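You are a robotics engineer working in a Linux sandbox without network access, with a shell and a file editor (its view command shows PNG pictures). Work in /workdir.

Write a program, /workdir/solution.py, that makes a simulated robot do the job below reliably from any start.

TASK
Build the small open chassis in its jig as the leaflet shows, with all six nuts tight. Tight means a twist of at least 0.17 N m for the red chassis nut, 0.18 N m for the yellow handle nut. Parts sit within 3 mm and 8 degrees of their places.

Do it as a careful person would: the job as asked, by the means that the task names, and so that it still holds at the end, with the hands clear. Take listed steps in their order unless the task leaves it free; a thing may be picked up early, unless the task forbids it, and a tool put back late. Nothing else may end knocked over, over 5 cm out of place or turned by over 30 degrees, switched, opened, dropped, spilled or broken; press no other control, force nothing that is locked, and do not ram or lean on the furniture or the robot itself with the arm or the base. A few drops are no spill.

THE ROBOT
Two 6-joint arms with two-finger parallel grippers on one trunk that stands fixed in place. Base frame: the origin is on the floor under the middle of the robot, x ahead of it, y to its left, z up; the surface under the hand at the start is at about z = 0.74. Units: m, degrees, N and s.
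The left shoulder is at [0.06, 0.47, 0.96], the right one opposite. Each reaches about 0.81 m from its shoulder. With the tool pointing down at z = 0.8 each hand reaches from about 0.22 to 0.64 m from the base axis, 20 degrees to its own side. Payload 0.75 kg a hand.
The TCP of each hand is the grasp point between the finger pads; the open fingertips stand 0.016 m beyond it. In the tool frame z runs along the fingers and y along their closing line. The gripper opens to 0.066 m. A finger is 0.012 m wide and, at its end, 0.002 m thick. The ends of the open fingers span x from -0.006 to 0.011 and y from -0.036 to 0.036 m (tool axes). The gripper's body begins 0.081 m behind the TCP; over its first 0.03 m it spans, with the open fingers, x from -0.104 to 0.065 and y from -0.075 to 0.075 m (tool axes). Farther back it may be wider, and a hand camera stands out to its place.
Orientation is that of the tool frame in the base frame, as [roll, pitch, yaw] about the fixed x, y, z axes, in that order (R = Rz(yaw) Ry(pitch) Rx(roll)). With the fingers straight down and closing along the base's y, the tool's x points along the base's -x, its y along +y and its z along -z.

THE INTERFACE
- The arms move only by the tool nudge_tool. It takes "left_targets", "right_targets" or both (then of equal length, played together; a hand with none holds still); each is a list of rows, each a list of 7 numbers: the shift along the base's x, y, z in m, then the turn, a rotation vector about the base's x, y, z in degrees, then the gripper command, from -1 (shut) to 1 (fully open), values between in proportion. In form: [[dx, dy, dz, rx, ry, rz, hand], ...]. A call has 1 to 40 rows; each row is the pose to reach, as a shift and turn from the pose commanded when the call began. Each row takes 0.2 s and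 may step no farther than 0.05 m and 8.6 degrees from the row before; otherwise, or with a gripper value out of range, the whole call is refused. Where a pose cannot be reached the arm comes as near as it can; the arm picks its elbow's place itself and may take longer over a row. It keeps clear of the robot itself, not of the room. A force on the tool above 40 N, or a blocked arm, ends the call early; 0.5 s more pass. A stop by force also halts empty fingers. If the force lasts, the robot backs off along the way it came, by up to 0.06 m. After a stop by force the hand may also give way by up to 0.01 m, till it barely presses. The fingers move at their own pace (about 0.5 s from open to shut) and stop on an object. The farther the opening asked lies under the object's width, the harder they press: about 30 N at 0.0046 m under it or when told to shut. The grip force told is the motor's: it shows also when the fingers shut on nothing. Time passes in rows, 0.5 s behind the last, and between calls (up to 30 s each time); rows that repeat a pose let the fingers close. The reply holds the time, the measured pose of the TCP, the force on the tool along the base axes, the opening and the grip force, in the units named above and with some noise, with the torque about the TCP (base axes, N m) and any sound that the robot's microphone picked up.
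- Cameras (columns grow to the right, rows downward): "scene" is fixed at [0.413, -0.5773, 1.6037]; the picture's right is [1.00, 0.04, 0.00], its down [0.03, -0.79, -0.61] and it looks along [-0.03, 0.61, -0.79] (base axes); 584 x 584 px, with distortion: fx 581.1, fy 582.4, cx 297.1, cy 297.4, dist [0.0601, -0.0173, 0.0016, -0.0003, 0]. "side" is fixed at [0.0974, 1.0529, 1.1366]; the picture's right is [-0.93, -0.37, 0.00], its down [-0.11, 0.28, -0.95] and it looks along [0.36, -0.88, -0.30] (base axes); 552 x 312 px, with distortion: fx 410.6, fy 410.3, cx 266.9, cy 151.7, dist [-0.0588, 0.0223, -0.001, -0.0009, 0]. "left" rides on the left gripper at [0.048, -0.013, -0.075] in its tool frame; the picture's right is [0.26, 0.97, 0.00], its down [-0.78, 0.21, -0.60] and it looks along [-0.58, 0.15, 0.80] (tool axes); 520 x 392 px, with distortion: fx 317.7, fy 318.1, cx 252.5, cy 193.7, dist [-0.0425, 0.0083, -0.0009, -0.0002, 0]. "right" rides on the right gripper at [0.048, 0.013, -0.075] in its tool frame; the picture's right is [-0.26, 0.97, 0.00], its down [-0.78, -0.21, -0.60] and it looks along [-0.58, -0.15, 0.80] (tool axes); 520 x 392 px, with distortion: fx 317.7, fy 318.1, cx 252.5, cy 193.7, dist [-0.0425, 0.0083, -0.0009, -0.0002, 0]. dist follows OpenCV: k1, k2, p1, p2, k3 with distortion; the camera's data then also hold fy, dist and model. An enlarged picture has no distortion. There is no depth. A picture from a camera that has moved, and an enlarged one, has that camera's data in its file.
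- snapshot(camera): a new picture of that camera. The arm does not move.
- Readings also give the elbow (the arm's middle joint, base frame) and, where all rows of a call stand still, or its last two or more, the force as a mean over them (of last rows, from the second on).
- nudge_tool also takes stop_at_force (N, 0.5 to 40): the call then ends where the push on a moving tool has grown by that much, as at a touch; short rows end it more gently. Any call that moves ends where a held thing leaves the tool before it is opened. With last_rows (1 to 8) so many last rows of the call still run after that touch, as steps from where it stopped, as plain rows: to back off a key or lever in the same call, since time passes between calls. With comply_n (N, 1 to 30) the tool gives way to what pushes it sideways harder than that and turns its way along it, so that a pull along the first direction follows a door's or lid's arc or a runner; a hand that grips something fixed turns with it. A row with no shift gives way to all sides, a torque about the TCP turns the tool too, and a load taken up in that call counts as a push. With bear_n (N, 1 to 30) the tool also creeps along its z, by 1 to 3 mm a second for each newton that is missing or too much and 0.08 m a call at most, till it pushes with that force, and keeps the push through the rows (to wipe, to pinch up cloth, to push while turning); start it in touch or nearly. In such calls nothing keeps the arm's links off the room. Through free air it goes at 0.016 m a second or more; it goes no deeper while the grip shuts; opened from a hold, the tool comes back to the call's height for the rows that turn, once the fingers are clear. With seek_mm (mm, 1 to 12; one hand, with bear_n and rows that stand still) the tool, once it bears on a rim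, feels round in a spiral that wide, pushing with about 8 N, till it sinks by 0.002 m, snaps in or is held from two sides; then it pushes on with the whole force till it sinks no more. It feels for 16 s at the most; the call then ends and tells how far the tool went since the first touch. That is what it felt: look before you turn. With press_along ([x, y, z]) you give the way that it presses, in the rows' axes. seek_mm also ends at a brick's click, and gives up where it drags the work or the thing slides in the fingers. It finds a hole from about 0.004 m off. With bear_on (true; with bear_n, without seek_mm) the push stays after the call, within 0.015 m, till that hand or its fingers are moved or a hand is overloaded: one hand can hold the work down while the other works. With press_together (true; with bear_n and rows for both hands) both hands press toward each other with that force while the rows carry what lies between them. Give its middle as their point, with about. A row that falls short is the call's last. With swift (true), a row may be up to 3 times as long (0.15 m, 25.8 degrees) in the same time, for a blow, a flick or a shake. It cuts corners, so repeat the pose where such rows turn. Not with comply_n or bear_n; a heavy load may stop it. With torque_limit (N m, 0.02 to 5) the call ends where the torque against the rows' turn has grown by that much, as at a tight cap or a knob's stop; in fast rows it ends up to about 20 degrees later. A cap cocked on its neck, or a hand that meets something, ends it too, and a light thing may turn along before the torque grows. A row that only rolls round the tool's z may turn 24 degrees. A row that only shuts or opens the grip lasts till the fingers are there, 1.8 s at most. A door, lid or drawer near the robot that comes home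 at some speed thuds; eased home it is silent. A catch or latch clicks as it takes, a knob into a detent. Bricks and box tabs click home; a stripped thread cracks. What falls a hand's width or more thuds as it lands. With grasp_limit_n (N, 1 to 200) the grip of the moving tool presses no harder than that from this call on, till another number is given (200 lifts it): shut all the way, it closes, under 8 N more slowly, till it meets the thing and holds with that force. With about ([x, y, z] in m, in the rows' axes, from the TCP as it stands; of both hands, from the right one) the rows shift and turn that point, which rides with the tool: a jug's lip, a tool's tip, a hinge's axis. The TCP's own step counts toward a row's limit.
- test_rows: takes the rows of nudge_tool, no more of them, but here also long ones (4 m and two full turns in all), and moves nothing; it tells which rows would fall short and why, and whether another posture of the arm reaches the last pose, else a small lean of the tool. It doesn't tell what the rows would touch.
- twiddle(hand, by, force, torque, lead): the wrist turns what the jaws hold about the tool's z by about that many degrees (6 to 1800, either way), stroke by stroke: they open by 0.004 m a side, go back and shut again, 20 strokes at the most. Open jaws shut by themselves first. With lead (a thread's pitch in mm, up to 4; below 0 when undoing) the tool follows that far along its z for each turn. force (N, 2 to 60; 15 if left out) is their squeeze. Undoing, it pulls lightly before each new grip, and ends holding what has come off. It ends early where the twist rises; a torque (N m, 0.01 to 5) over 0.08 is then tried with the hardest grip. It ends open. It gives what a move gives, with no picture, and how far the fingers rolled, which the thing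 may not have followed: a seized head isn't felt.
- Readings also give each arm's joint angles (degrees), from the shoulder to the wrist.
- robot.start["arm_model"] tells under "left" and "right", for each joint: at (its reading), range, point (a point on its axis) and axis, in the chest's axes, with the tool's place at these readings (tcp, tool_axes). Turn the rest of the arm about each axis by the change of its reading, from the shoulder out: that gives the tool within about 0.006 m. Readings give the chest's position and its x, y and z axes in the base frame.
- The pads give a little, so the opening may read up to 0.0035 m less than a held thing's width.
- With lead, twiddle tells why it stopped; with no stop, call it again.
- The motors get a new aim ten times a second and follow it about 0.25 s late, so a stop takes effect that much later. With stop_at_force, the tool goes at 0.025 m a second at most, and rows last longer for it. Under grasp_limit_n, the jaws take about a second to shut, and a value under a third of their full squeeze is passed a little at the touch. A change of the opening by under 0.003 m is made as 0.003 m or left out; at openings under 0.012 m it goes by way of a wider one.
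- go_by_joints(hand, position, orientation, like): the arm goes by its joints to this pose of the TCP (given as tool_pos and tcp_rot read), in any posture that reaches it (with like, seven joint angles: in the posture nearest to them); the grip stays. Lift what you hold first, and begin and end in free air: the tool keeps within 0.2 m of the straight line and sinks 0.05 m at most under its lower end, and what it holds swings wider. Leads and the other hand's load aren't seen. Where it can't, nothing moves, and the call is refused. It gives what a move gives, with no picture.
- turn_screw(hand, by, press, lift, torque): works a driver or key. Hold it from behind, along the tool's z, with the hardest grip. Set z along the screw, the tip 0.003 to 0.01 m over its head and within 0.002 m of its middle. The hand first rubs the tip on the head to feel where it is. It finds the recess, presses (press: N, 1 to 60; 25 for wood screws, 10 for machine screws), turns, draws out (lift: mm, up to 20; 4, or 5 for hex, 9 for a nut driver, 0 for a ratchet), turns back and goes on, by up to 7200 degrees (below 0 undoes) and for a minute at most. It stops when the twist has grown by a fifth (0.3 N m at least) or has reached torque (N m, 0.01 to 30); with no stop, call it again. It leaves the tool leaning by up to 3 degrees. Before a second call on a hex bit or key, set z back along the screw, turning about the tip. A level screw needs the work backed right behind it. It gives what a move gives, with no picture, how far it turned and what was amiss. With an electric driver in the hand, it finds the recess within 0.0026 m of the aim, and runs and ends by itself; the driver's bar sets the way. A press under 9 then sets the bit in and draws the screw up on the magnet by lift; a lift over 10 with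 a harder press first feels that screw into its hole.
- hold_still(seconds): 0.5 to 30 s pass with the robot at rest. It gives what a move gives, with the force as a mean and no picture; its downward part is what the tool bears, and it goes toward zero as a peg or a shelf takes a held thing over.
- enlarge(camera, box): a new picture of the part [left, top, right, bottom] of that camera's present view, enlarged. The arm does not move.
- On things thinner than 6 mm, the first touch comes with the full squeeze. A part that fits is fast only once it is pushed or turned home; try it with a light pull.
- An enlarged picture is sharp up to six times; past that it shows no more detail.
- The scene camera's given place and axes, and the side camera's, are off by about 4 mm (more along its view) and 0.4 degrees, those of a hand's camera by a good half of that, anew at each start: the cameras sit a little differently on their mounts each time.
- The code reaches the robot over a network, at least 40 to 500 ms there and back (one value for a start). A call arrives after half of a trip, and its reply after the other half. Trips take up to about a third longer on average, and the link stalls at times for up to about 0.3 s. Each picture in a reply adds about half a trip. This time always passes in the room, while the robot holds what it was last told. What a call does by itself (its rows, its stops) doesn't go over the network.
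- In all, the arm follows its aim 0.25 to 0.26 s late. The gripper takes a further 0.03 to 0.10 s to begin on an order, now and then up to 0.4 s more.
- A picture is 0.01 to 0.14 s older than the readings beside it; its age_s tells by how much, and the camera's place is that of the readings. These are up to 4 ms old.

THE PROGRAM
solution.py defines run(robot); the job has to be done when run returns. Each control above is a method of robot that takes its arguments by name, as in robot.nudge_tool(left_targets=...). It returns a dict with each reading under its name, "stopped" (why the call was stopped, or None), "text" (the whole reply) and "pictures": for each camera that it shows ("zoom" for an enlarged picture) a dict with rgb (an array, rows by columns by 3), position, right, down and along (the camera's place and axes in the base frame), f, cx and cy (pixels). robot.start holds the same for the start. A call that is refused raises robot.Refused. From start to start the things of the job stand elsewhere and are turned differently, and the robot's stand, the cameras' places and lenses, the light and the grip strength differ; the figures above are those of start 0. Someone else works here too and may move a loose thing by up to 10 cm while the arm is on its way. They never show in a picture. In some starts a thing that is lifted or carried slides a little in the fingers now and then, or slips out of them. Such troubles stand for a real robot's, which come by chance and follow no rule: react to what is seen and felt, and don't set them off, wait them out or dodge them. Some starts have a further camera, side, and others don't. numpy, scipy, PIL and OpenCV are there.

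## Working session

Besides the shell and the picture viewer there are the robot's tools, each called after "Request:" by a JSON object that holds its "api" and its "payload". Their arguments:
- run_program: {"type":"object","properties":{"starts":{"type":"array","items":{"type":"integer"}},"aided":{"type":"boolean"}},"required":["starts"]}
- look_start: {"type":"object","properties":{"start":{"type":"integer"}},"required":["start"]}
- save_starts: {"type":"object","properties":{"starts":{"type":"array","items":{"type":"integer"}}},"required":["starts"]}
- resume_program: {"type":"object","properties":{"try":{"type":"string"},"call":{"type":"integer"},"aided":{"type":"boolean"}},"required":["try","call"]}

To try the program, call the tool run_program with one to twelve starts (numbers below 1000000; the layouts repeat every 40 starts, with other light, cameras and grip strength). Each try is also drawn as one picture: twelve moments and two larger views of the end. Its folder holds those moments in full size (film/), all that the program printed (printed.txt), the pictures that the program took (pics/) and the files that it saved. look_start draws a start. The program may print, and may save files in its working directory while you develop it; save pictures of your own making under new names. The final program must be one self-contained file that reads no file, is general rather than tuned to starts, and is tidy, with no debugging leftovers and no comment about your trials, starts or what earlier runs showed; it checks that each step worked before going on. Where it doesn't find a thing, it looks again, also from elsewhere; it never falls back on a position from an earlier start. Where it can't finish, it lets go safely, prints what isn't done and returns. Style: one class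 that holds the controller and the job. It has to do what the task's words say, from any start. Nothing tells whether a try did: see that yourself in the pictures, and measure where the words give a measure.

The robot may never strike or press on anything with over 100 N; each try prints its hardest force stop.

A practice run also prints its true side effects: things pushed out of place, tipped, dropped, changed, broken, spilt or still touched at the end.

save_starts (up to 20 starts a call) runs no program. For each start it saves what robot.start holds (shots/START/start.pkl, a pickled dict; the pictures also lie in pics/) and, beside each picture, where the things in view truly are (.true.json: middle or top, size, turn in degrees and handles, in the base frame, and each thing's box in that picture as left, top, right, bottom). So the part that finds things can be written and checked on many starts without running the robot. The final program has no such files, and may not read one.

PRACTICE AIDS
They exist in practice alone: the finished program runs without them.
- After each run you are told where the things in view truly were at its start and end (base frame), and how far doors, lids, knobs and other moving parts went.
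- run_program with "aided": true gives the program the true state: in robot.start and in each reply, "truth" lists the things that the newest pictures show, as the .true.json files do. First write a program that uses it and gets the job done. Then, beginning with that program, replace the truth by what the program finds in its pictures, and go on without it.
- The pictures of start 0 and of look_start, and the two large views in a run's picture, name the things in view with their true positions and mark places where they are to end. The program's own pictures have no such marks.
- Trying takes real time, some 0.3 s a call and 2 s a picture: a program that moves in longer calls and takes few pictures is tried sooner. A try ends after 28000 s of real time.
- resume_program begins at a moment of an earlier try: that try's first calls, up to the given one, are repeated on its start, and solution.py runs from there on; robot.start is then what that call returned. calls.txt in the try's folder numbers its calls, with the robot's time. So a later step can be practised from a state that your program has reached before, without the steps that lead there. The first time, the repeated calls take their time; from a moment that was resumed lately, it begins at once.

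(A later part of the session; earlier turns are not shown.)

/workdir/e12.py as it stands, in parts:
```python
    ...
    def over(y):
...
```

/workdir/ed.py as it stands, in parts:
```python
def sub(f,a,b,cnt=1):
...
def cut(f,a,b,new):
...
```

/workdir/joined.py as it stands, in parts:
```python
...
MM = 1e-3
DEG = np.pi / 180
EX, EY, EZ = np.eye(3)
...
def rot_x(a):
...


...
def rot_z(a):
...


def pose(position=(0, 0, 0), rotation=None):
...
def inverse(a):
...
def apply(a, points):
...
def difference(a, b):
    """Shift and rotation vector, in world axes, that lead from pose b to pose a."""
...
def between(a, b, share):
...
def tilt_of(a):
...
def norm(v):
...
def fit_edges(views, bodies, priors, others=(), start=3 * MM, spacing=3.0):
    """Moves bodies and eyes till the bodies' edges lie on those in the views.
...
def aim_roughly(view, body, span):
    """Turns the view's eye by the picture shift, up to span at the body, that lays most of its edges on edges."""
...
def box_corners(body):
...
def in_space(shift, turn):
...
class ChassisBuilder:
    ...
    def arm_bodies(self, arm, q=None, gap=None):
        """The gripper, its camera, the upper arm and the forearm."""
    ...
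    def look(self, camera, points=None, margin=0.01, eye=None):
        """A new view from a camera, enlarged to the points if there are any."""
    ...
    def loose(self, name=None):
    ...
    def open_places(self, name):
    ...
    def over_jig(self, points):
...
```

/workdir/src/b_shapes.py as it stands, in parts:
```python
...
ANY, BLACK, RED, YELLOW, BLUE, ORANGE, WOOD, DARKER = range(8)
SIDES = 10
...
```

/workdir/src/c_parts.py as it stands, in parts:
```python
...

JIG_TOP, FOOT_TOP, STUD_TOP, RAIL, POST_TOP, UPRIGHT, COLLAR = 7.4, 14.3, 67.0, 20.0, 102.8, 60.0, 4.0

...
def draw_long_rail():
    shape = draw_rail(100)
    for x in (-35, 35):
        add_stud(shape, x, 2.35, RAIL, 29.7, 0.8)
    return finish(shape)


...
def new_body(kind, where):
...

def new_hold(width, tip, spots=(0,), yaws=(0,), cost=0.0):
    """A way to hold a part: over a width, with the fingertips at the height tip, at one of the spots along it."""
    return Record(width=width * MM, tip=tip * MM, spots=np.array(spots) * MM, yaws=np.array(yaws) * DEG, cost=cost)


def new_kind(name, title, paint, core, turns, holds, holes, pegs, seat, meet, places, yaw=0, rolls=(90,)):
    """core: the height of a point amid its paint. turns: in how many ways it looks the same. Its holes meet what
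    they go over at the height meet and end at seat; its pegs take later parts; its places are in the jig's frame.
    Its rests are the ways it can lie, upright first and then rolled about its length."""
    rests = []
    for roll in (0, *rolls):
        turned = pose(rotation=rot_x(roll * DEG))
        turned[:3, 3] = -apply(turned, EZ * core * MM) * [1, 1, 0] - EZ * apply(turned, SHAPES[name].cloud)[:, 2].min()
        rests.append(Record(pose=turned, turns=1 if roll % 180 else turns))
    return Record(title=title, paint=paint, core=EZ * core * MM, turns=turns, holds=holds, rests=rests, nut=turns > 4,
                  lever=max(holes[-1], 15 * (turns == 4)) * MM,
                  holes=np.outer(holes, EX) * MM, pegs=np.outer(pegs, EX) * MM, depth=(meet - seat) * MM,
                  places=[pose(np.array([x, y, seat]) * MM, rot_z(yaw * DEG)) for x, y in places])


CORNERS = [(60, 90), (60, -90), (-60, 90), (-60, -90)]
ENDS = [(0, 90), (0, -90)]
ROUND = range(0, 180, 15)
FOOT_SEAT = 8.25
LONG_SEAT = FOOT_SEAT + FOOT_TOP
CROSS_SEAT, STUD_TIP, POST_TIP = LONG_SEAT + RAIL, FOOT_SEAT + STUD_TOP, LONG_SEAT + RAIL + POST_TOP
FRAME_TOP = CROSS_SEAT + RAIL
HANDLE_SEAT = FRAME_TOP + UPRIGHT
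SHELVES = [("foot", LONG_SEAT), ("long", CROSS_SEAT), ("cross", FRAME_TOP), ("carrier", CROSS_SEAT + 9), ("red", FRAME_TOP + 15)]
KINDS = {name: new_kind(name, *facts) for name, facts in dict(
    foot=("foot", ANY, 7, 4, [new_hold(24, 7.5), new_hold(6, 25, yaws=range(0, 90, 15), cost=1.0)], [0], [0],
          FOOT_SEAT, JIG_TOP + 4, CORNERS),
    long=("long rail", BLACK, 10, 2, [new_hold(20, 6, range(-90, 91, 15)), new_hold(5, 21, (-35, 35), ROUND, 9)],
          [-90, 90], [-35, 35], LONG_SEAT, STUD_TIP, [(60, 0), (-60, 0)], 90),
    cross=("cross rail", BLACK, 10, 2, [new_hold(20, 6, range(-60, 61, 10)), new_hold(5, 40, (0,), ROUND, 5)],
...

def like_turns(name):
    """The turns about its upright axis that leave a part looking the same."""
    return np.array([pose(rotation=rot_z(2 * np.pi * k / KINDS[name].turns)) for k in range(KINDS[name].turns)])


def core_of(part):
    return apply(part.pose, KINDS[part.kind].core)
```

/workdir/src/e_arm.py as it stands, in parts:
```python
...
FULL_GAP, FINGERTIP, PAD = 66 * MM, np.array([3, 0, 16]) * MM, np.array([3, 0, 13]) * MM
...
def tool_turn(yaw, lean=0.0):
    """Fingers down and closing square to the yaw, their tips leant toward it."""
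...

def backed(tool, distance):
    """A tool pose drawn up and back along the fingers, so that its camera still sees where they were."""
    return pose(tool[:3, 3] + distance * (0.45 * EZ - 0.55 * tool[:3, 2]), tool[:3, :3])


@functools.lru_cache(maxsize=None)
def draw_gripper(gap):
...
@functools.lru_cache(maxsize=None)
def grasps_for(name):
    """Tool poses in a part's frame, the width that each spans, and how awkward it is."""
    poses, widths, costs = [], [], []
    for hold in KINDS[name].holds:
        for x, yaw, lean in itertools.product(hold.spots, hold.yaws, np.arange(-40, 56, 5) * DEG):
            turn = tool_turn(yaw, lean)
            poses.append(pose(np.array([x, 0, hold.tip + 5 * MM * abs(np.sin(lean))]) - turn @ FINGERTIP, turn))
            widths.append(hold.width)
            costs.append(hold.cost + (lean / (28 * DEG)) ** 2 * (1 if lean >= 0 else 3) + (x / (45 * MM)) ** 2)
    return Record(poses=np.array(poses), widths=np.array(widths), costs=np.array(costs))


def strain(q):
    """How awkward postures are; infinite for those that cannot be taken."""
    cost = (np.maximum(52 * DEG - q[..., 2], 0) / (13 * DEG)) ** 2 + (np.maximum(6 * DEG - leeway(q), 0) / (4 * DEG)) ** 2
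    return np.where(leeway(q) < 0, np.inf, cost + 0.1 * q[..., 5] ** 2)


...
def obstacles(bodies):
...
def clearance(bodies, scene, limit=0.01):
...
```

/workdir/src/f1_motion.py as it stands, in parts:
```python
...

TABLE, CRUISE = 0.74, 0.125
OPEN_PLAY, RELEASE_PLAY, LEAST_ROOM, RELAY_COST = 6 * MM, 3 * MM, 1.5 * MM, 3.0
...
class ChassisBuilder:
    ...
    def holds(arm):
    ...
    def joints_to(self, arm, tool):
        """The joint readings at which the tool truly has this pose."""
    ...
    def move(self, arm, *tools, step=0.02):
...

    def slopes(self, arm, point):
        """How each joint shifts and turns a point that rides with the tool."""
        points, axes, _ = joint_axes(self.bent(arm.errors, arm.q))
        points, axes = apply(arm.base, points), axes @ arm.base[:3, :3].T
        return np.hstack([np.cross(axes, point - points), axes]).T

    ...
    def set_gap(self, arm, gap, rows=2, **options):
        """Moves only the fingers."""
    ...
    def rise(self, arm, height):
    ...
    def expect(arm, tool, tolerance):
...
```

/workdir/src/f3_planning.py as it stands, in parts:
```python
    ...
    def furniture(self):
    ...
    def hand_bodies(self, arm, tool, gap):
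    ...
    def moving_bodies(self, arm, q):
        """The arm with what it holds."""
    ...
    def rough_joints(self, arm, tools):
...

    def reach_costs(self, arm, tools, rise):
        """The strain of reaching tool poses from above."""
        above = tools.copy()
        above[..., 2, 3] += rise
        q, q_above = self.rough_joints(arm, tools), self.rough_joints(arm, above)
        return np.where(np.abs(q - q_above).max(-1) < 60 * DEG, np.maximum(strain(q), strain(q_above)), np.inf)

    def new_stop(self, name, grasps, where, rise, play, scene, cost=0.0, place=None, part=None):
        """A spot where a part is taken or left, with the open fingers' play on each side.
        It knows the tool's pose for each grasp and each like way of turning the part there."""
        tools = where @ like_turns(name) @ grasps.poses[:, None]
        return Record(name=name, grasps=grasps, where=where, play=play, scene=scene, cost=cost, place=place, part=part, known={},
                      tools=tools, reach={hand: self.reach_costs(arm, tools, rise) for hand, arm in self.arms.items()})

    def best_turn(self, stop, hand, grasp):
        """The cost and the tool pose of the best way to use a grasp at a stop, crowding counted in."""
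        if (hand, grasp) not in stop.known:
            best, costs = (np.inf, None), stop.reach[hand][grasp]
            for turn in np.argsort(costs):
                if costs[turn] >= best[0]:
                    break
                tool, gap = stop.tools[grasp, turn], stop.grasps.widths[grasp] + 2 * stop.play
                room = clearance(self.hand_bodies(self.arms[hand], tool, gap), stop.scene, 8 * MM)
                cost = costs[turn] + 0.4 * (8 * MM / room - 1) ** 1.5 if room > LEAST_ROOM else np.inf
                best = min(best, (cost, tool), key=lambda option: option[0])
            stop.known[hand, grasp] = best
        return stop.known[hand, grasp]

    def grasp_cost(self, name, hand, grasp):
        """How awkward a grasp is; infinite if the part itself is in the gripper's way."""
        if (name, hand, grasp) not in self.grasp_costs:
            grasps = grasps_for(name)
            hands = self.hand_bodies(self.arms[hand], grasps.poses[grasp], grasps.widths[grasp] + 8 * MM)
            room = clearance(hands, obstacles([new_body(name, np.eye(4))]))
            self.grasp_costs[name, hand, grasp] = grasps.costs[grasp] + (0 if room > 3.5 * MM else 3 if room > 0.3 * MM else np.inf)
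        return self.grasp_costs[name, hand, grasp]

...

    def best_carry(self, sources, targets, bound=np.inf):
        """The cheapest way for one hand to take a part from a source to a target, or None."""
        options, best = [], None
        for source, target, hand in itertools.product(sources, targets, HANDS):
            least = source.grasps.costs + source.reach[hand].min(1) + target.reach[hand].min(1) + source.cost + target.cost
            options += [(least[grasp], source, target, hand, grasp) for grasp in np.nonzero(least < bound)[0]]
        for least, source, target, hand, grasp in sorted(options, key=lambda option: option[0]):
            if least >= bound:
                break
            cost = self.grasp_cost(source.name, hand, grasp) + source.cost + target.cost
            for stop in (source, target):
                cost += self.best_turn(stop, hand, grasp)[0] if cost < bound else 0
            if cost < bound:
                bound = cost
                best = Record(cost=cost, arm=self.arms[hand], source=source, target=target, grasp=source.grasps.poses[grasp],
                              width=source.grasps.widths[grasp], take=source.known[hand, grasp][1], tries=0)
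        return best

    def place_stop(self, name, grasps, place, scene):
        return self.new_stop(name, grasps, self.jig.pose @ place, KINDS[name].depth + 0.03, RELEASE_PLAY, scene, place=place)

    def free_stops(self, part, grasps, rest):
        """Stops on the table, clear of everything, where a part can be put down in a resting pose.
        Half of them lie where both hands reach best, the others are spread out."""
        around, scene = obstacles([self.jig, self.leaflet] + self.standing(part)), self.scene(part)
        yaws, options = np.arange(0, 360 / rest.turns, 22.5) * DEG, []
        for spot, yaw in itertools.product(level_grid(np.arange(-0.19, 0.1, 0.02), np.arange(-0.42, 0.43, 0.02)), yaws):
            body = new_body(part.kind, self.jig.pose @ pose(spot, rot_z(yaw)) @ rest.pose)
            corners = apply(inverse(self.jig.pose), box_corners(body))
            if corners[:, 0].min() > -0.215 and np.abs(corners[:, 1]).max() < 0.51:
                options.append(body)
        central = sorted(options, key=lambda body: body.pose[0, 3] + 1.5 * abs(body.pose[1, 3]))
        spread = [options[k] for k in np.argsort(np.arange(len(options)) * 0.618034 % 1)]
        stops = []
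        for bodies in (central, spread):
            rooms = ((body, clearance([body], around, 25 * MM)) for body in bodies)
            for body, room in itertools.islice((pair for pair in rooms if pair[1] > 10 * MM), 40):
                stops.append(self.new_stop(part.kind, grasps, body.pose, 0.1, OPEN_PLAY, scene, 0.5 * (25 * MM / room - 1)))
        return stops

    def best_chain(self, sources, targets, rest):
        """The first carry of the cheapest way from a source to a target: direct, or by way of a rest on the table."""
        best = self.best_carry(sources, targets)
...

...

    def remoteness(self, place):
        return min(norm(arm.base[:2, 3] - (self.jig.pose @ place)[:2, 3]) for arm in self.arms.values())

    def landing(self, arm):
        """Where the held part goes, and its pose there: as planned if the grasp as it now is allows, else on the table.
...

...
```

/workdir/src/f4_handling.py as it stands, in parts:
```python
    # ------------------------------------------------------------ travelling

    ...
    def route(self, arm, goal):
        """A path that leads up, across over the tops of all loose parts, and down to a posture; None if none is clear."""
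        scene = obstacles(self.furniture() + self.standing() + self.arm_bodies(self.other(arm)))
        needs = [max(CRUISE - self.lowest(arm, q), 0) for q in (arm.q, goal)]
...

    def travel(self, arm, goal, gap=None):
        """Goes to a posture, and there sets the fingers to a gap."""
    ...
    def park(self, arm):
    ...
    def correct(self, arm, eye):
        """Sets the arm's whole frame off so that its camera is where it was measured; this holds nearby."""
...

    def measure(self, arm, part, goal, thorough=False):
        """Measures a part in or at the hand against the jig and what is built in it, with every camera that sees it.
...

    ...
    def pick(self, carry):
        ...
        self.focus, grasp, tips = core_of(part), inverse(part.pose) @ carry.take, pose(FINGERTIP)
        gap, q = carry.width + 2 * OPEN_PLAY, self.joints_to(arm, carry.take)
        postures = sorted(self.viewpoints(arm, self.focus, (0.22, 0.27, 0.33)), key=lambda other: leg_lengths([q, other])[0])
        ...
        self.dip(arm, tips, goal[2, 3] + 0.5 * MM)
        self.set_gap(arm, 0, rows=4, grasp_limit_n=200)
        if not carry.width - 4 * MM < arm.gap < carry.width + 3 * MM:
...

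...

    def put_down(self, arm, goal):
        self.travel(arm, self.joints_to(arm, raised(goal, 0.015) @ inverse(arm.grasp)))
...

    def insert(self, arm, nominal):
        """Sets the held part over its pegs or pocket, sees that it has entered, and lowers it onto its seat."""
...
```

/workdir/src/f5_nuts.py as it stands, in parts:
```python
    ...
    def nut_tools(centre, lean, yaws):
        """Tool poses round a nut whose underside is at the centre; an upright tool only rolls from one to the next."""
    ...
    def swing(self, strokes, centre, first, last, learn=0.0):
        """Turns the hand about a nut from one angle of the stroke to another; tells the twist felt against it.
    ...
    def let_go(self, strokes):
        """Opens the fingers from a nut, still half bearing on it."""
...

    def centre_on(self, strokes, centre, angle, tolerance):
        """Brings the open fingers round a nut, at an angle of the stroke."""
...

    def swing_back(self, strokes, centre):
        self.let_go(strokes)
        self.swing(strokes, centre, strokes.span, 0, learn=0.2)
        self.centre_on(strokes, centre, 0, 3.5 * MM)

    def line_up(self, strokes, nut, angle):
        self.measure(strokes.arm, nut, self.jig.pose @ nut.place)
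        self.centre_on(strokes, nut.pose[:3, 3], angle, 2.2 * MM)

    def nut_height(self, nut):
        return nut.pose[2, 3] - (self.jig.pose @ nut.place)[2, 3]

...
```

```bash
cd /workdir && cat > /tmp/e2.py <<'EOF'
from ed import *
cut('c_parts.py','def new_hold','def new_kind','''def new_hold(width, tip, spots=(0,), yaws=(0,), cost=0.0, roll=0, level=0):
    """A way to hold a part: over a width, at one of the spots along it, with the fingertips at the height tip.
    For a part that has rolled about its length, this height counts from the given level in the part."""
    return Record(width=width * MM, tip=tip * MM, spots=np.array(spots) * MM, cost=cost, toppled=roll > 0,
                  yaws=np.add.outer((0, 180) if roll else 0, yaws).ravel() * DEG, frame=pose(EZ * level * MM, rot_x(-roll * DEG)))


''')
cut('c_parts.py','KINDS = {','def like_turns','''KINDS = dict(
    foot=new_kind("foot", "foot", ANY, 7, 4, [0], [0], FOOT_SEAT, JIG_TOP + 4, CORNERS, 0, (90, 100), [
        new_hold(24, 7.5), new_hold(6, 25, yaws=range(0, 90, 15), cost=1), new_hold(24, -5, yaws=[90], roll=90, level=7)]),
    long=new_kind("long", "long rail", BLACK, 10, 2, [-90, 90], [-35, 35], LONG_SEAT, STUD_TIP, SIDES, 90, (90, 45), [
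        new_hold(20, 6, range(-90, 91, 15)), new_hold(5, 21, (-35, 35), ROUND, 9),
        new_hold(20, -4, (-80, -60, 0, 60, 80), roll=90, level=10)]),
    cross=new_kind("cross", "cross rail", BLACK, 10, 2, [-60, 60], [0], CROSS_SEAT, STUD_TIP, ENDS, 0, (92, 70, 40), [
        new_hold(20, 6, range(-60, 61, 10)), new_hold(5, 40, [0], ROUND, 5),
        new_hold(20, -4, (-55, -35, 35, 55), roll=90, level=10)]),
    red=new_kind("red", "red nut", RED, 9, 24, [0], [], FRAME_TOP, STUD_TIP, CORNERS, 0, (90, 30, 180), [
        new_hold(24, 6), new_hold(24, -6, yaws=[90], roll=90, level=9), new_hold(24, -1, roll=180, level=9)]),
    carrier=new_kind("carrier", "board carrier", BLUE, 4.5, 2, [-60, 60], [], CROSS_SEAT, PEG_TIP, BAYS, 0, (90, 45, 130, 180), [
        new_hold(18, 2.5, range(-60, 61, 10)), new_hold(6.5, 9.5, (-38, 38), ROUND, 4),
        *(new_hold(width, -5, (-55, -20, 0, 20, 55), roll=roll, level=4.5) for width, roll in ((9, 90), (18, 130), (18, 180)))]),
    upright=new_kind("upright", "upright", ANY, 30, 4, [0], [], FRAME_TOP, POST_TIP, ENDS, 0, (90,), [
        new_hold(20, 44), *(new_hold(20, -6, yaws=[90], cost=level / 20, roll=90, level=level) for level in (15, 30, 45))]),
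    handle=new_kind("handle", "handle", ORANGE, 30, 2, [-90, 90], [], HANDLE_SEAT, POST_TIP, [(0, 0)], 90, (92, 60, 30, 180), [
        new_hold(16, 24, range(-24, 25, 8)), new_hold(10, -4, (-24, 0, 24), roll=90, level=30),
        new_hold(10, -4, (-90, -72, 72, 90), roll=90, level=5), new_hold(16, -2, (-20, 0, 20), roll=180, level=30)]),
    yellow=new_kind("yellow", "yellow nut", YELLOW, 9, 24, [0], [], HANDLE_SEAT + 10, POST_TIP, ENDS, 0, (90, 23, 180), [
        new_hold(30, 6), new_hold(30, -7, yaws=[90], roll=90, level=10), new_hold(30, -1, roll=180, level=10)]))


''')
sub('c_parts.py','def new_kind(name, title, paint, core, turns, holds, holes, pegs, seat, meet, places, yaw=0, rolls=(90,)):','def new_kind(name, title, paint, core, turns, holes, pegs, seat, meet, places, yaw, rolls, holds):')
sub('c_parts.py','ENDS = [(0, 90), (0, -90)]','SIDES, ENDS, BAYS = [(60, 0), (-60, 0)], [(0, 90), (0, -90)], [(0, 35), (0, -35)]')
sub('c_parts.py','CROSS_SEAT, STUD_TIP, POST_TIP = LONG_SEAT + RAIL, FOOT_SEAT + STUD_TOP, LONG_SEAT + RAIL + POST_TOP','CROSS_SEAT = LONG_SEAT + RAIL\nSTUD_TIP, PEG_TIP, POST_TIP = FOOT_SEAT + STUD_TOP, LONG_SEAT + PEG_TOP, CROSS_SEAT + POST_TOP')
sub('c_parts.py','RAIL, POST_TOP, UPRIGHT, COLLAR = 7.4, 14.3, 67.0, 20.0, 102.8,','RAIL, PEG_TOP, POST_TOP, UPRIGHT, COLLAR = 7.4, 14.3, 67.0, 20.0, 29.7, 102.8,')
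sub('c_parts.py','RAIL, 29.7, 0.8','RAIL, PEG_TOP, 0.8')
sub('c_parts.py','''def core_of(part):''','''def is_toppled(part):
    return bool(tilt_of(part.pose) > 45 * DEG)


def core_of(part):''')
cut('e_arm.py','def grasps_for','def strain','''def grasps_for(name, toppled=False):
    """Tool poses in a part's frame, the width that each spans, and how awkward it is."""
    poses, widths, costs = [], [], []
    for hold in (hold for hold in KINDS[name].holds if hold.toppled == toppled):
        for x, yaw, lean in itertools.product(hold.spots, hold.yaws, np.arange(-40, 56, 5) * DEG):
            turn = tool_turn(yaw, lean)
            poses.append(hold.frame @ pose(np.array([x, 0, hold.tip + 5 * MM * abs(np.sin(lean))]) - turn @ FINGERTIP, turn))
            widths.append(hold.width)
            costs.append(hold.cost + (lean / (28 * DEG)) ** 2 * (1 if lean >= 0 else 3) + (x / (45 * MM)) ** 2)
    return Record(name=name, toppled=toppled, poses=np.array(poses), widths=np.array(widths), costs=np.array(costs))


''')
cut('e_arm.py','def backed','@functools','''def backed(tool, distance):
    """A tool pose drawn up and back in the fingers' plane, so that its camera still sees where they were."""
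    return pose(tool[:3, 3] + distance * (0.45 * (EZ - tool[2, 1] * tool[:3, 1]) - 0.55 * tool[:3, 2]), tool[:3, :3])


''')
f='f3_planning.py'
cut(f,'    def reach_costs','    def best_turn','''    def reach_costs(self, arm, tools, rise):
        """The strain of reaching tool poses from above; fingers that do not close along the level add to it."""
        above = tools.copy()
        above[..., 2, 3] += rise
        q, q_above = self.rough_joints(arm, tools), self.rough_joints(arm, above)
        costs = np.maximum(strain(q), strain(q_above)) + 100 * rise * tools[..., 2, 1] ** 2
        return np.where(np.abs(q - q_above).max(-1) < 60 * DEG, costs, np.inf)

    def new_stop(self, grasps, where, rise, play, scene, cost=0.0, place=None, part=None):
        """A spot where a part is taken or left, with the open fingers' play on each side.
        It knows the tool's pose for each grasp and each like way of turning the part there."""
        tools = where @ like_turns(grasps.name) @ grasps.poses[:, None]
        return Record(grasps=grasps, where=where, play=play, scene=scene, cost=cost, place=place, part=part, known={},
                      tools=tools, reach={hand: self.reach_costs(arm, tools, rise) for hand, arm in self.arms.items()})

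    def source_stop(self, part, play):
        return self.new_stop(grasps_for(part.kind, is_toppled(part)), part.pose, 0.1, play, self.scene(part), part=part)

''')
cut(f,'    def grasp_cost','    def best_carry','''    def grasp_cost(self, grasps, hand, grasp, extra=0):
        """How awkward a grasp is, with an extra that stays on it; infinite if the part itself is in the gripper's way."""
        key = grasps.name, grasps.toppled, hand, grasp
        if key not in self.grasp_costs:
            hands = self.hand_bodies(self.arms[hand], grasps.poses[grasp], grasps.widths[grasp] + 8 * MM)
            room = clearance(hands, obstacles([new_body(grasps.name, np.eye(4))]))
            self.grasp_costs[key] = grasps.costs[grasp] + (0 if room > 3.5 * MM else 3 if room > 0.3 * MM else np.inf)
        self.grasp_costs[key] += extra
        return self.grasp_costs[key]

    def shun(self, carry, extra):
        """Makes a grasp and those like it dearer, as they stay unless it works out."""
        for grasp, tool in enumerate(carry.source.grasps.poses):
            if norm(difference(tool, carry.grasp) * [1, 1, 1, 0.1, 0.1, 0.1]) < 0.022:
                self.grasp_cost(carry.source.grasps, carry.arm.hand, grasp, extra)

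''')
sub(f,'self.grasp_cost(source.name, hand, grasp)','self.grasp_cost(source.grasps, hand, grasp)')
cut(f,'    def place_stop','    def free_stops','''    def place_stop(self, grasps, place, scene):
        return self.new_stop(grasps, self.jig.pose @ place, KINDS[grasps.name].depth + 0.03, RELEASE_PLAY, scene, place=place)

''')
sub(f,'self.new_stop(part.kind, grasps, body.pose,','self.new_stop(grasps, body.pose,')
cut(f,'    def best_chain','    def remoteness','''    def best_chain(self, sources, target):
        """The first carry of the cheapest way from a source to a target: direct, or by way of a rest on the table."""
        best = self.best_carry(sources, [target])
        bound = best.cost if best else np.inf
        for source in sources if bound > RELAY_COST else []:
            for stop in self.free_stops(source.part, source.grasps):
                second = self.best_carry([stop], [target], bound - RELAY_COST)
                first = second and self.best_carry([source], [stop], bound - RELAY_COST - second.cost)
                if first:
                    best, bound = first, first.cost + second.cost + RELAY_COST
        return best

    def carries(self, name):
        """Next carries for a kind of part, or None where one cannot be done: toward its places, else lifting a toppled one
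        to set it up again, else to a free spot, else taking a neighbour out of the way.
        What lies on the jig goes first, and so do the places farthest off."""
        on_jig = [part for part in self.loose(name) if self.over_jig(core_of(part))]
        parts = on_jig or self.loose(name)
        for play in (OPEN_PLAY, RELEASE_PLAY):
            sources = [self.source_stop(part, play) for part in parts if not is_toppled(part)]
            for place in sorted(self.open_places(name), key=self.remoteness, reverse=True):
                yield self.best_chain(sources, self.place_stop(grasps_for(name), place, self.scene(*on_jig)))
            for source in (self.source_stop(part, play) for part in parts if is_toppled(part)):
                yield self.best_carry([source], [source])
            for source in sources:
                yield self.best_carry([source], self.free_stops(source.part, source.grasps))
        for spot in (core_of(parts[0]), self.jig.pose[:3, 3]):
            for other in sorted(self.loose(), key=lambda other: norm(core_of(other) - spot))[:4]:
                source = self.source_stop(other, OPEN_PLAY)
                stops = [stop for stop in self.free_stops(other, source.grasps) if norm(stop.where[:3, 3] - spot) > 0.2]
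                yield self.best_carry([source], [source] if is_toppled(other) else stops)

    def plan(self, name):
        carry = next(filter(None, self.carries(name)), None)
        if carry is None:
            raise RuntimeError(f"no hand can get at a {KINDS[name].title}")
        return carry

''')
sub(f,'''    def free_stops(self, part, grasps, rest):
        """Stops on the table, clear of everything, where a part can be put down in a resting pose.
        Half of them lie where both hands reach best, the others are spread out."""
''','''    def free_stops(self, part, grasps, rest=None):
        """Stops on the table, clear of everything, where a part can be put down, upright or in another resting pose.
        Half of them lie where both hands reach best, the others are spread out."""
        rest = rest or KINDS[part.kind].rests[0]
''')
cut(f,'    def landing','    # ------------------------------------------------------------ travelling','''    def landing(self, arm, rests):
        """The place for the held part and its pose there: as planned if the grasp as it now is allows, else in one of the
        rests on the table, else None. The fingers are judged a little drawn back, since their tips may be flush with the
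        part's underside."""
        part, carry = arm.held, arm.carry
        grasp = pose(EZ * 3.5 * MM) @ arm.grasp
        grasps = Record(name=part.kind, poses=inverse(grasp)[None], widths=[carry.width])

        def options():
            if carry.target.place is not None and carry.tries < 3:
                yield [self.place_stop(grasps, carry.target.place, self.scene())]
            if carry.target.place is None and carry.target is not carry.source:
                yield [self.new_stop(grasps, carry.target.where, 0.1, RELEASE_PLAY, self.scene())]
            for rest in rests:
                yield self.free_stops(part, grasps, rest)
        for stops in options():
            stop = min(stops, key=lambda stop: stop.cost + self.best_turn(stop, arm.hand, 0)[0], default=None)
            if stop and stop.known[arm.hand, 0][1] is not None:
                return Record(place=stop.place, goal=stop.known[arm.hand, 0][1] @ grasp)
        return None

    def meeting(self, giver):
        """The other hand's way to take a held part from its top, high between the shoulders, or None.
        It comes with the posture in which the part is offered."""
        part, taker, best = giver.held, self.other(giver), None
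        heading, scene = -np.sign(giver.base[1, 3]) * 90, self.scene()
        for height, yaw, lean, roll in itertools.product((0.26, 0.38), (-30, 0, 30), (30, 45, 60, 75, 90), (-90, 0, 90, 180)):
            turn = tool_turn((heading + yaw) * DEG, lean * DEG) @ rot_z(roll * DEG)
            tool = pose([self.jig.pose[0, 3] - 0.13, 0, TABLE + height], turn)
            q = self.joints_to(giver, tool)
            cost = strain(q) + strain(self.joints_to(giver, tool @ STAND_OFF)) + height
            if cost < 3 and clearance(self.moving_bodies(giver, q), scene, 0.04) > 0.03:
                stop = self.new_stop(grasps_for(part.kind), tool @ giver.grasp, 0, OPEN_PLAY,
                                     obstacles(self.furniture() + self.arm_bodies(giver, q)), cost / 2, part=part)
                stop.reach[giver.hand] += np.inf
                stop.reach[taker.hand] += self.reach_costs(taker, stop.tools @ STAND_OFF, 0)
                stop.posture = q
                best = self.best_carry([stop], [stop], best.cost if best else np.inf) or best
        return best

''')
sub(f,'self.arm_bodies(self.other(arm)))','self.moving_bodies(self.other(arm), self.other(arm).q))')
sub('f1_motion.py','TABLE, CRUISE = 0.74, 0.125','TABLE, CRUISE, STAND_OFF = 0.74, 0.125, pose(-EZ * 0.06)')
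f='f4_handling.py'
sub(f,'carry.width + 2 * OPEN_PLAY, self.joints_to','carry.width + 2 * carry.source.play, self.joints_to')
cut(f,'        self.set_gap(arm, 0, rows=4, grasp_limit_n=200)','    def put_down','''        self.seize(carry, grasp)
        self.rise(arm, 0.03)

    def seize(self, carry, grasp):
        """Shuts the fingers on a part; the grasp is the tool's pose as planned, in the part's frame."""
        arm, part = carry.arm, carry.source.part
        self.set_gap(arm, 0, rows=4, grasp_limit_n=200)
        if not carry.width - 4 * MM < arm.gap < carry.width + 3 * MM:
            raise RuntimeError(f"the fingers did not close on the {KINDS[part.kind].title}")
        centred = inverse(arm.tool) @ part.pose
        centred[1, 3] -= apply(centred, grasp[:3, 3])[1]
        arm.held, arm.grasp, arm.carry = part, centred, carry

    def hand_over(self, giver, carry):
        """Passes the held part to the other hand, whose camera finds it first. The empty hand then backs away."""
        part, taker, grasp = giver.held, carry.arm, inverse(carry.source.where) @ carry.take
        self.travel(giver, carry.source.posture)
        self.set_gap(taker, carry.width + 2 * OPEN_PLAY)
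        self.travel(taker, self.joints_to(taker, part.pose @ grasp @ STAND_OFF))
        try:
            for share, doubt in ((0.5, 0.025), (0, 8 * MM)):
                self.sight_part(taker, part, doubt)
                self.close_in(taker, between(part.pose @ grasp, part.pose @ grasp @ STAND_OFF, share), 2 * MM)
            self.seize(carry, grasp)
            giver.held = None
        finally:
            empty, width = (giver, giver.carry.width) if taker.held else (taker, carry.width)
            self.set_gap(empty, width + 2 * OPEN_PLAY, rows=3)
            self.move(empty, empty.tool @ STAND_OFF, step=0.012)

    def deliver(self, arm):
        """Takes the held part to its place, or to a spot on the table; if it is held so that neither can be done, the other
        hand takes it over."""
        part, rests = arm.held, KINDS[arm.held.kind].rests
        self.park(self.other(arm))
        landing = self.landing(arm, rests[:1])
        arm.carry.tries += 1
        if landing is None:
            self.measure(arm, part, part.pose, True)
            carry = self.meeting(arm) if arm.carry.tries < 4 else None
            if carry:
                return self.hand_over(arm, carry)
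            landing = self.landing(arm, rests)
        if landing is None:
            raise RuntimeError(f"the {KINDS[part.kind].title} cannot be put down anywhere")
        if landing.place is None:
            self.put_down(arm, landing.goal)
        else:
            self.insert(arm, landing.goal)
        if arm.carry.tries == 1:
            self.shun(arm.carry, -1)

''')
sub(f,'''    def measure(self, arm, part, goal''','''    def sight_part(self, arm, part, doubt):
        """Measures the hand's camera against a part that the other hand holds."""
        view = self.look(arm.hand, box_corners(part), doubt + 0.01)
        expected, eyes = view.eye.pose, []
        for shift in (-0.5, 0, 0.5):
            view.eye = Record(pose=expected @ pose(EZ * shift * doubt), q=arm.q)
            aim_roughly(view, part, doubt)
            fit_edges([view], [part], [(view.eye, view.eye.pose, in_space(doubt / 2, 3 * DEG))], start=4 * MM)
            eyes.append(view.eye)
        eye = max(eyes, key=lambda eye: eye.match)
        if eye.match < 0.35:
            raise RuntimeError(f"the {arm.hand} hand's camera does not see the {KINDS[part.kind].title}")
        self.correct(arm, eye)

    def measure(self, arm, part, goal''')
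sub('f1_motion.py','''    def slopes(self''','''    def close_in(self, arm, tool, tolerance):
        """Moves to a tool pose nearby, and again while it misses."""
        for _ in range(4):
            if norm((arm.tool - tool)[:3, 3]) > tolerance:
                self.move(arm, tool, step=8 * MM)
        self.expect(arm, tool, tolerance + 3 * MM)

    def slopes(self''')
cut('f5_nuts.py','    def centre_on','    def nut_height','''    def swing_back(self, strokes, centre):
        self.let_go(strokes)
        self.swing(strokes, centre, strokes.span, 0, learn=0.2)
        self.close_in(strokes.arm, *self.nut_tools(centre, strokes.lean, [strokes.start]), 3.5 * MM)

    def line_up(self, strokes, nut, angle):
        """Measures the nut and brings the open fingers round it, at an angle of the stroke."""
        self.measure(strokes.arm, nut, self.jig.pose @ nut.place)
        self.close_in(strokes.arm, *self.nut_tools(nut.pose[:3, 3], strokes.lean, [strokes.start - angle]), 2.2 * MM)

''')
EOF
python3 /tmp/e2.py; cat src/b_shapes.py | sed -n 1,133p
```

```text
# ---------------------------------------------------------------- shapes (drawn in mm)
# A shape has edge samples, which are looked for in pictures, and convex solids, which hide and collide.

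ANY, BLACK, RED, YELLOW, BLUE, ORANGE, WOOD, DARKER = range(8)
SIDES = 10


def new_shape():
    return Record(edges=[], solids=[])


def add_edge(shape, a, b, face1, face2, paint=ANY, radius=0.0, weight=1.0, spacing=1.0):
    """A straight edge between two faces; with a radius, a to b is the axis of its rounding.
    With one normal for both faces it is a mark on a face, darker on the left of a to b."""
    a, b = np.asarray(a, float), np.asarray(b, float)
    count = max(1, int(round(norm(b - a) / spacing)))
    for share in (np.arange(count) + 0.5) / count:
        shape.edges.append(np.r_[a + share * (b - a), unit(b - a), face1, face2, radius, 0, paint, weight])


def add_solid(shape, outline, low, high, frame=np.eye(4)):
    """A convex prism over a counter-clockwise outline."""
    outline = np.asarray(outline, float)
    run = unit(np.roll(outline, -1, 0) - outline)
    normals = np.vstack([np.c_[run[:, 1], -run[:, 0], np.zeros(len(run))], EZ, -EZ])
    offsets = np.r_[(normals[:-2, :2] * outline).sum(1), high, -low]
    normals = normals @ frame[:3, :3].T
    planes = np.c_[normals, (offsets + normals @ frame[:3, 3]) * MM]
    corners = apply(frame, [[*p, z] for p in outline for z in (low, high)]) * MM
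    shape.solids.append((planes[np.arange(SIDES) % len(planes)], corners))


def rectangle(x0, x1, y0, y1):
    return np.array([[x0, y0], [x1, y0], [x1, y1], [x0, y1]], float)


def ring(x, y, radius, count, phase=0.0):
    angles = np.arange(count) * 2 * np.pi / count + phase
    return np.c_[x + radius * np.cos(angles), y + radius * np.sin(angles)]


def add_prism(shape, outline, low, high, paint=ANY, frame=np.eye(4), solid=True, skip=(), rim=(1, 1), uprights=1.0):
    """The edges of a sharp prism; rim weighs its lower and upper outline, skip names sides without edges."""
    outline, turn = np.asarray(outline, float), frame[:3, :3]
    run = unit(np.roll(outline, -1, 0) - outline)
    normals = np.c_[run[:, 1], -run[:, 0], np.zeros(len(run))] @ turn.T
    for i, (p, q) in enumerate(zip(outline, np.roll(outline, -1, 0))):
        for z, up, weight in ((low, -1, rim[0]), (high, 1, rim[1])):
            if weight and i not in skip:
                add_edge(shape, *apply(frame, [[*p, z], [*q, z]]), normals[i], up * turn[:, 2], paint, weight=weight)
        if uprights and i not in skip and (i - 1) % len(outline) not in skip:
            add_edge(shape, *apply(frame, [[*p, low], [*p, high]]), normals[i - 1], normals[i], paint, weight=uprights)
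    if solid:
        add_solid(shape, outline, low, high, frame)


def add_mark(shape, outline, z, up=1, weight=1.0, paint=DARKER):
    """The rim of a dark hole in a level face."""
    outline = outline[::up]
    for p, q in zip(outline, np.roll(outline, -1, 0)):
        add_edge(shape, [*p, z], [*q, z], EZ * up, EZ * up, paint, weight=weight)


def add_hole(shape, x, radius, low, high):
    for z, up in ((low, -1), (high, 1)):
        add_mark(shape, ring(x, 0, radius * 1.0086, 24), z, up, weight=1.5)


def add_flanks(shape, x, radius, low, high, paint=ANY, weight=1.0):
    """The two outlines of an upright cylinder."""
    for z in np.linspace(low + 0.5, high - 0.5, int(high - low)):
        for side in (-1, 1):
            shape.edges.append(np.r_[x, 0, z, EZ, EX, EX, radius, side, paint, weight])
    add_solid(shape, ring(x, 0, radius, 8), low, high)


def add_stud(shape, x, radius, low, high, chamfer):
    add_flanks(shape, x, radius, low, high - chamfer)
    add_prism(shape, ring(x, 0, radius - chamfer, 12), high - chamfer, high, rim=(0, 1), uprights=0, solid=False)


def add_rounded_block(shape, half_x, half_y, low, high, corner, bevel, paint, foot=0.3):
    """A block with rounded upright corners and a rounded upper edge."""
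    arcs = []
    for k, (sx, sy) in enumerate(((1, 1), (-1, 1), (-1, -1), (1, -1))):
        centre = np.array([sx * (half_x - corner), sy * (half_y - corner), 0])
        arcs += [(centre, rot_z((k + t) * 90 * DEG)[:, 0]) for t in np.linspace(0, 1, 4)]
        add_edge(shape, centre + EZ * low, centre + EZ * (high - bevel), arcs[-4][1], arcs[-1][1], paint, corner, 0.7)
    for (c1, n1), (c2, n2) in zip(arcs, arcs[1:] + arcs[:1]):
        inner, top = corner - bevel, EZ * (high - bevel)
        add_edge(shape, c1 + n1 * inner + top, c2 + n2 * inner + top, unit(n1 + n2), EZ, paint, bevel)
        add_edge(shape, c1 + n1 * corner + EZ * low, c2 + n2 * corner + EZ * low, unit(n1 + n2), -EZ, paint, weight=foot)
    cut = 0.6 * corner
    outline = [[half_x, half_y - cut], [half_x - cut, half_y], [cut - half_x, half_y], [-half_x, half_y - cut]]
    add_solid(shape, np.vstack([outline, np.negative(outline)]), low, high - 0.3 * bevel)


def add_wedge(shape, near, far, edges=True):
    """A black taper between two level rectangles, each given as x0, x1, y0, y1, z."""
    a, b = (np.c_[rectangle(*end[:4]), [end[4]] * 4] for end in (near, far))
    sides = unit(np.cross(np.roll(a, -1, 0) - a, b - a))
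    sides *= np.sign(((a - (a + b).mean(0) / 2) * sides).sum(1))[:, None]
    up = EZ * np.sign(near[4] - far[4])
    for i in range(4 * edges):
        add_edge(shape, a[i], b[i], sides[i - 1], sides[i], BLACK, spacing=0.5)
        add_edge(shape, a[i], a[(i + 1) % 4], sides[i], up, BLACK, spacing=0.25)
    planes = np.c_[np.vstack([sides, up, -up]), np.r_[(sides * a).sum(1), up @ a[0], -up @ b[0]] * MM]
    shape.solids.append((planes[np.arange(SIDES) % 6], np.stack([a, b], 1).reshape(-1, 3) * MM))


def edge_cloud(hulls, spacing):
    """Points along the edges of prisms whose corners are listed in pairs, one from each end."""
    points = []
    for hull in hulls:
        for a, b in zip(np.vstack([hull[::2], hull]), np.vstack([hull[1::2], np.roll(hull, 2, 0)])):
            points.append(np.linspace(a, b, int(norm(b - a) / spacing) + 2))
    points = np.vstack(points)
    return points[np.unique((points / MM / 1.5).round(), axis=0, return_index=True)[1]]


def finish(shape, spacing=4 * MM):
    """Packs a drawn shape into arrays in metres."""
    rows = np.array(shape.edges).reshape(-1, 16)
    corners = np.vstack([c for _, c in shape.solids])
    middles = np.array([c.mean(0) for _, c in shape.solids])
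    return Record(point=rows[:, :3] * MM, tangent=rows[:, 3:6], face1=rows[:, 6:9], face2=rows[:, 9:12],
                  radius=rows[:, 12] * MM, side=rows[:, 13], paint=rows[:, 14].astype(int), weight=rows[:, 15],
                  planes=np.array([p for p, _ in shape.solids]), middles=middles,
                  cloud=edge_cloud([c for _, c in shape.solids], spacing),
                  reaches=np.array([norm(c - m).max() for (_, c), m in zip(shape.solids, middles)]),
                  low=corners.min(0), high=corners.max(0))

Traceback (most recent call last):
  File "/tmp/e2.py", line 153, in <module>
    cut(f,'    def landing','    # ------------------------------------------------------------ travelling','''    def landing(self, arm, rests):
    ~~~^^^^^^^^^^^^^^^^^^^^^^^^^^^^^^^^^^^^^^^^^^^^^^^^^^^^^^^^^^^^^^^^^^^^^^^^^^^^^^^^^^^^^^^^^^^^^^^^^^^^^^^^^^^^^^^^^^^^^^^^^^^^^^^^^^^^^^^^^^
  File "/workdir/ed.py", line 4, in cut
    s=open('/workdir/src/'+f).read(); i=s.index(a); j=s.index(b,i) if b else len(s); open('/workdir/src/'+f,'w').write(s[:i]+new+s[j:])
                                                      ~~~~~~~^^^^^
ValueError: substring not found
```

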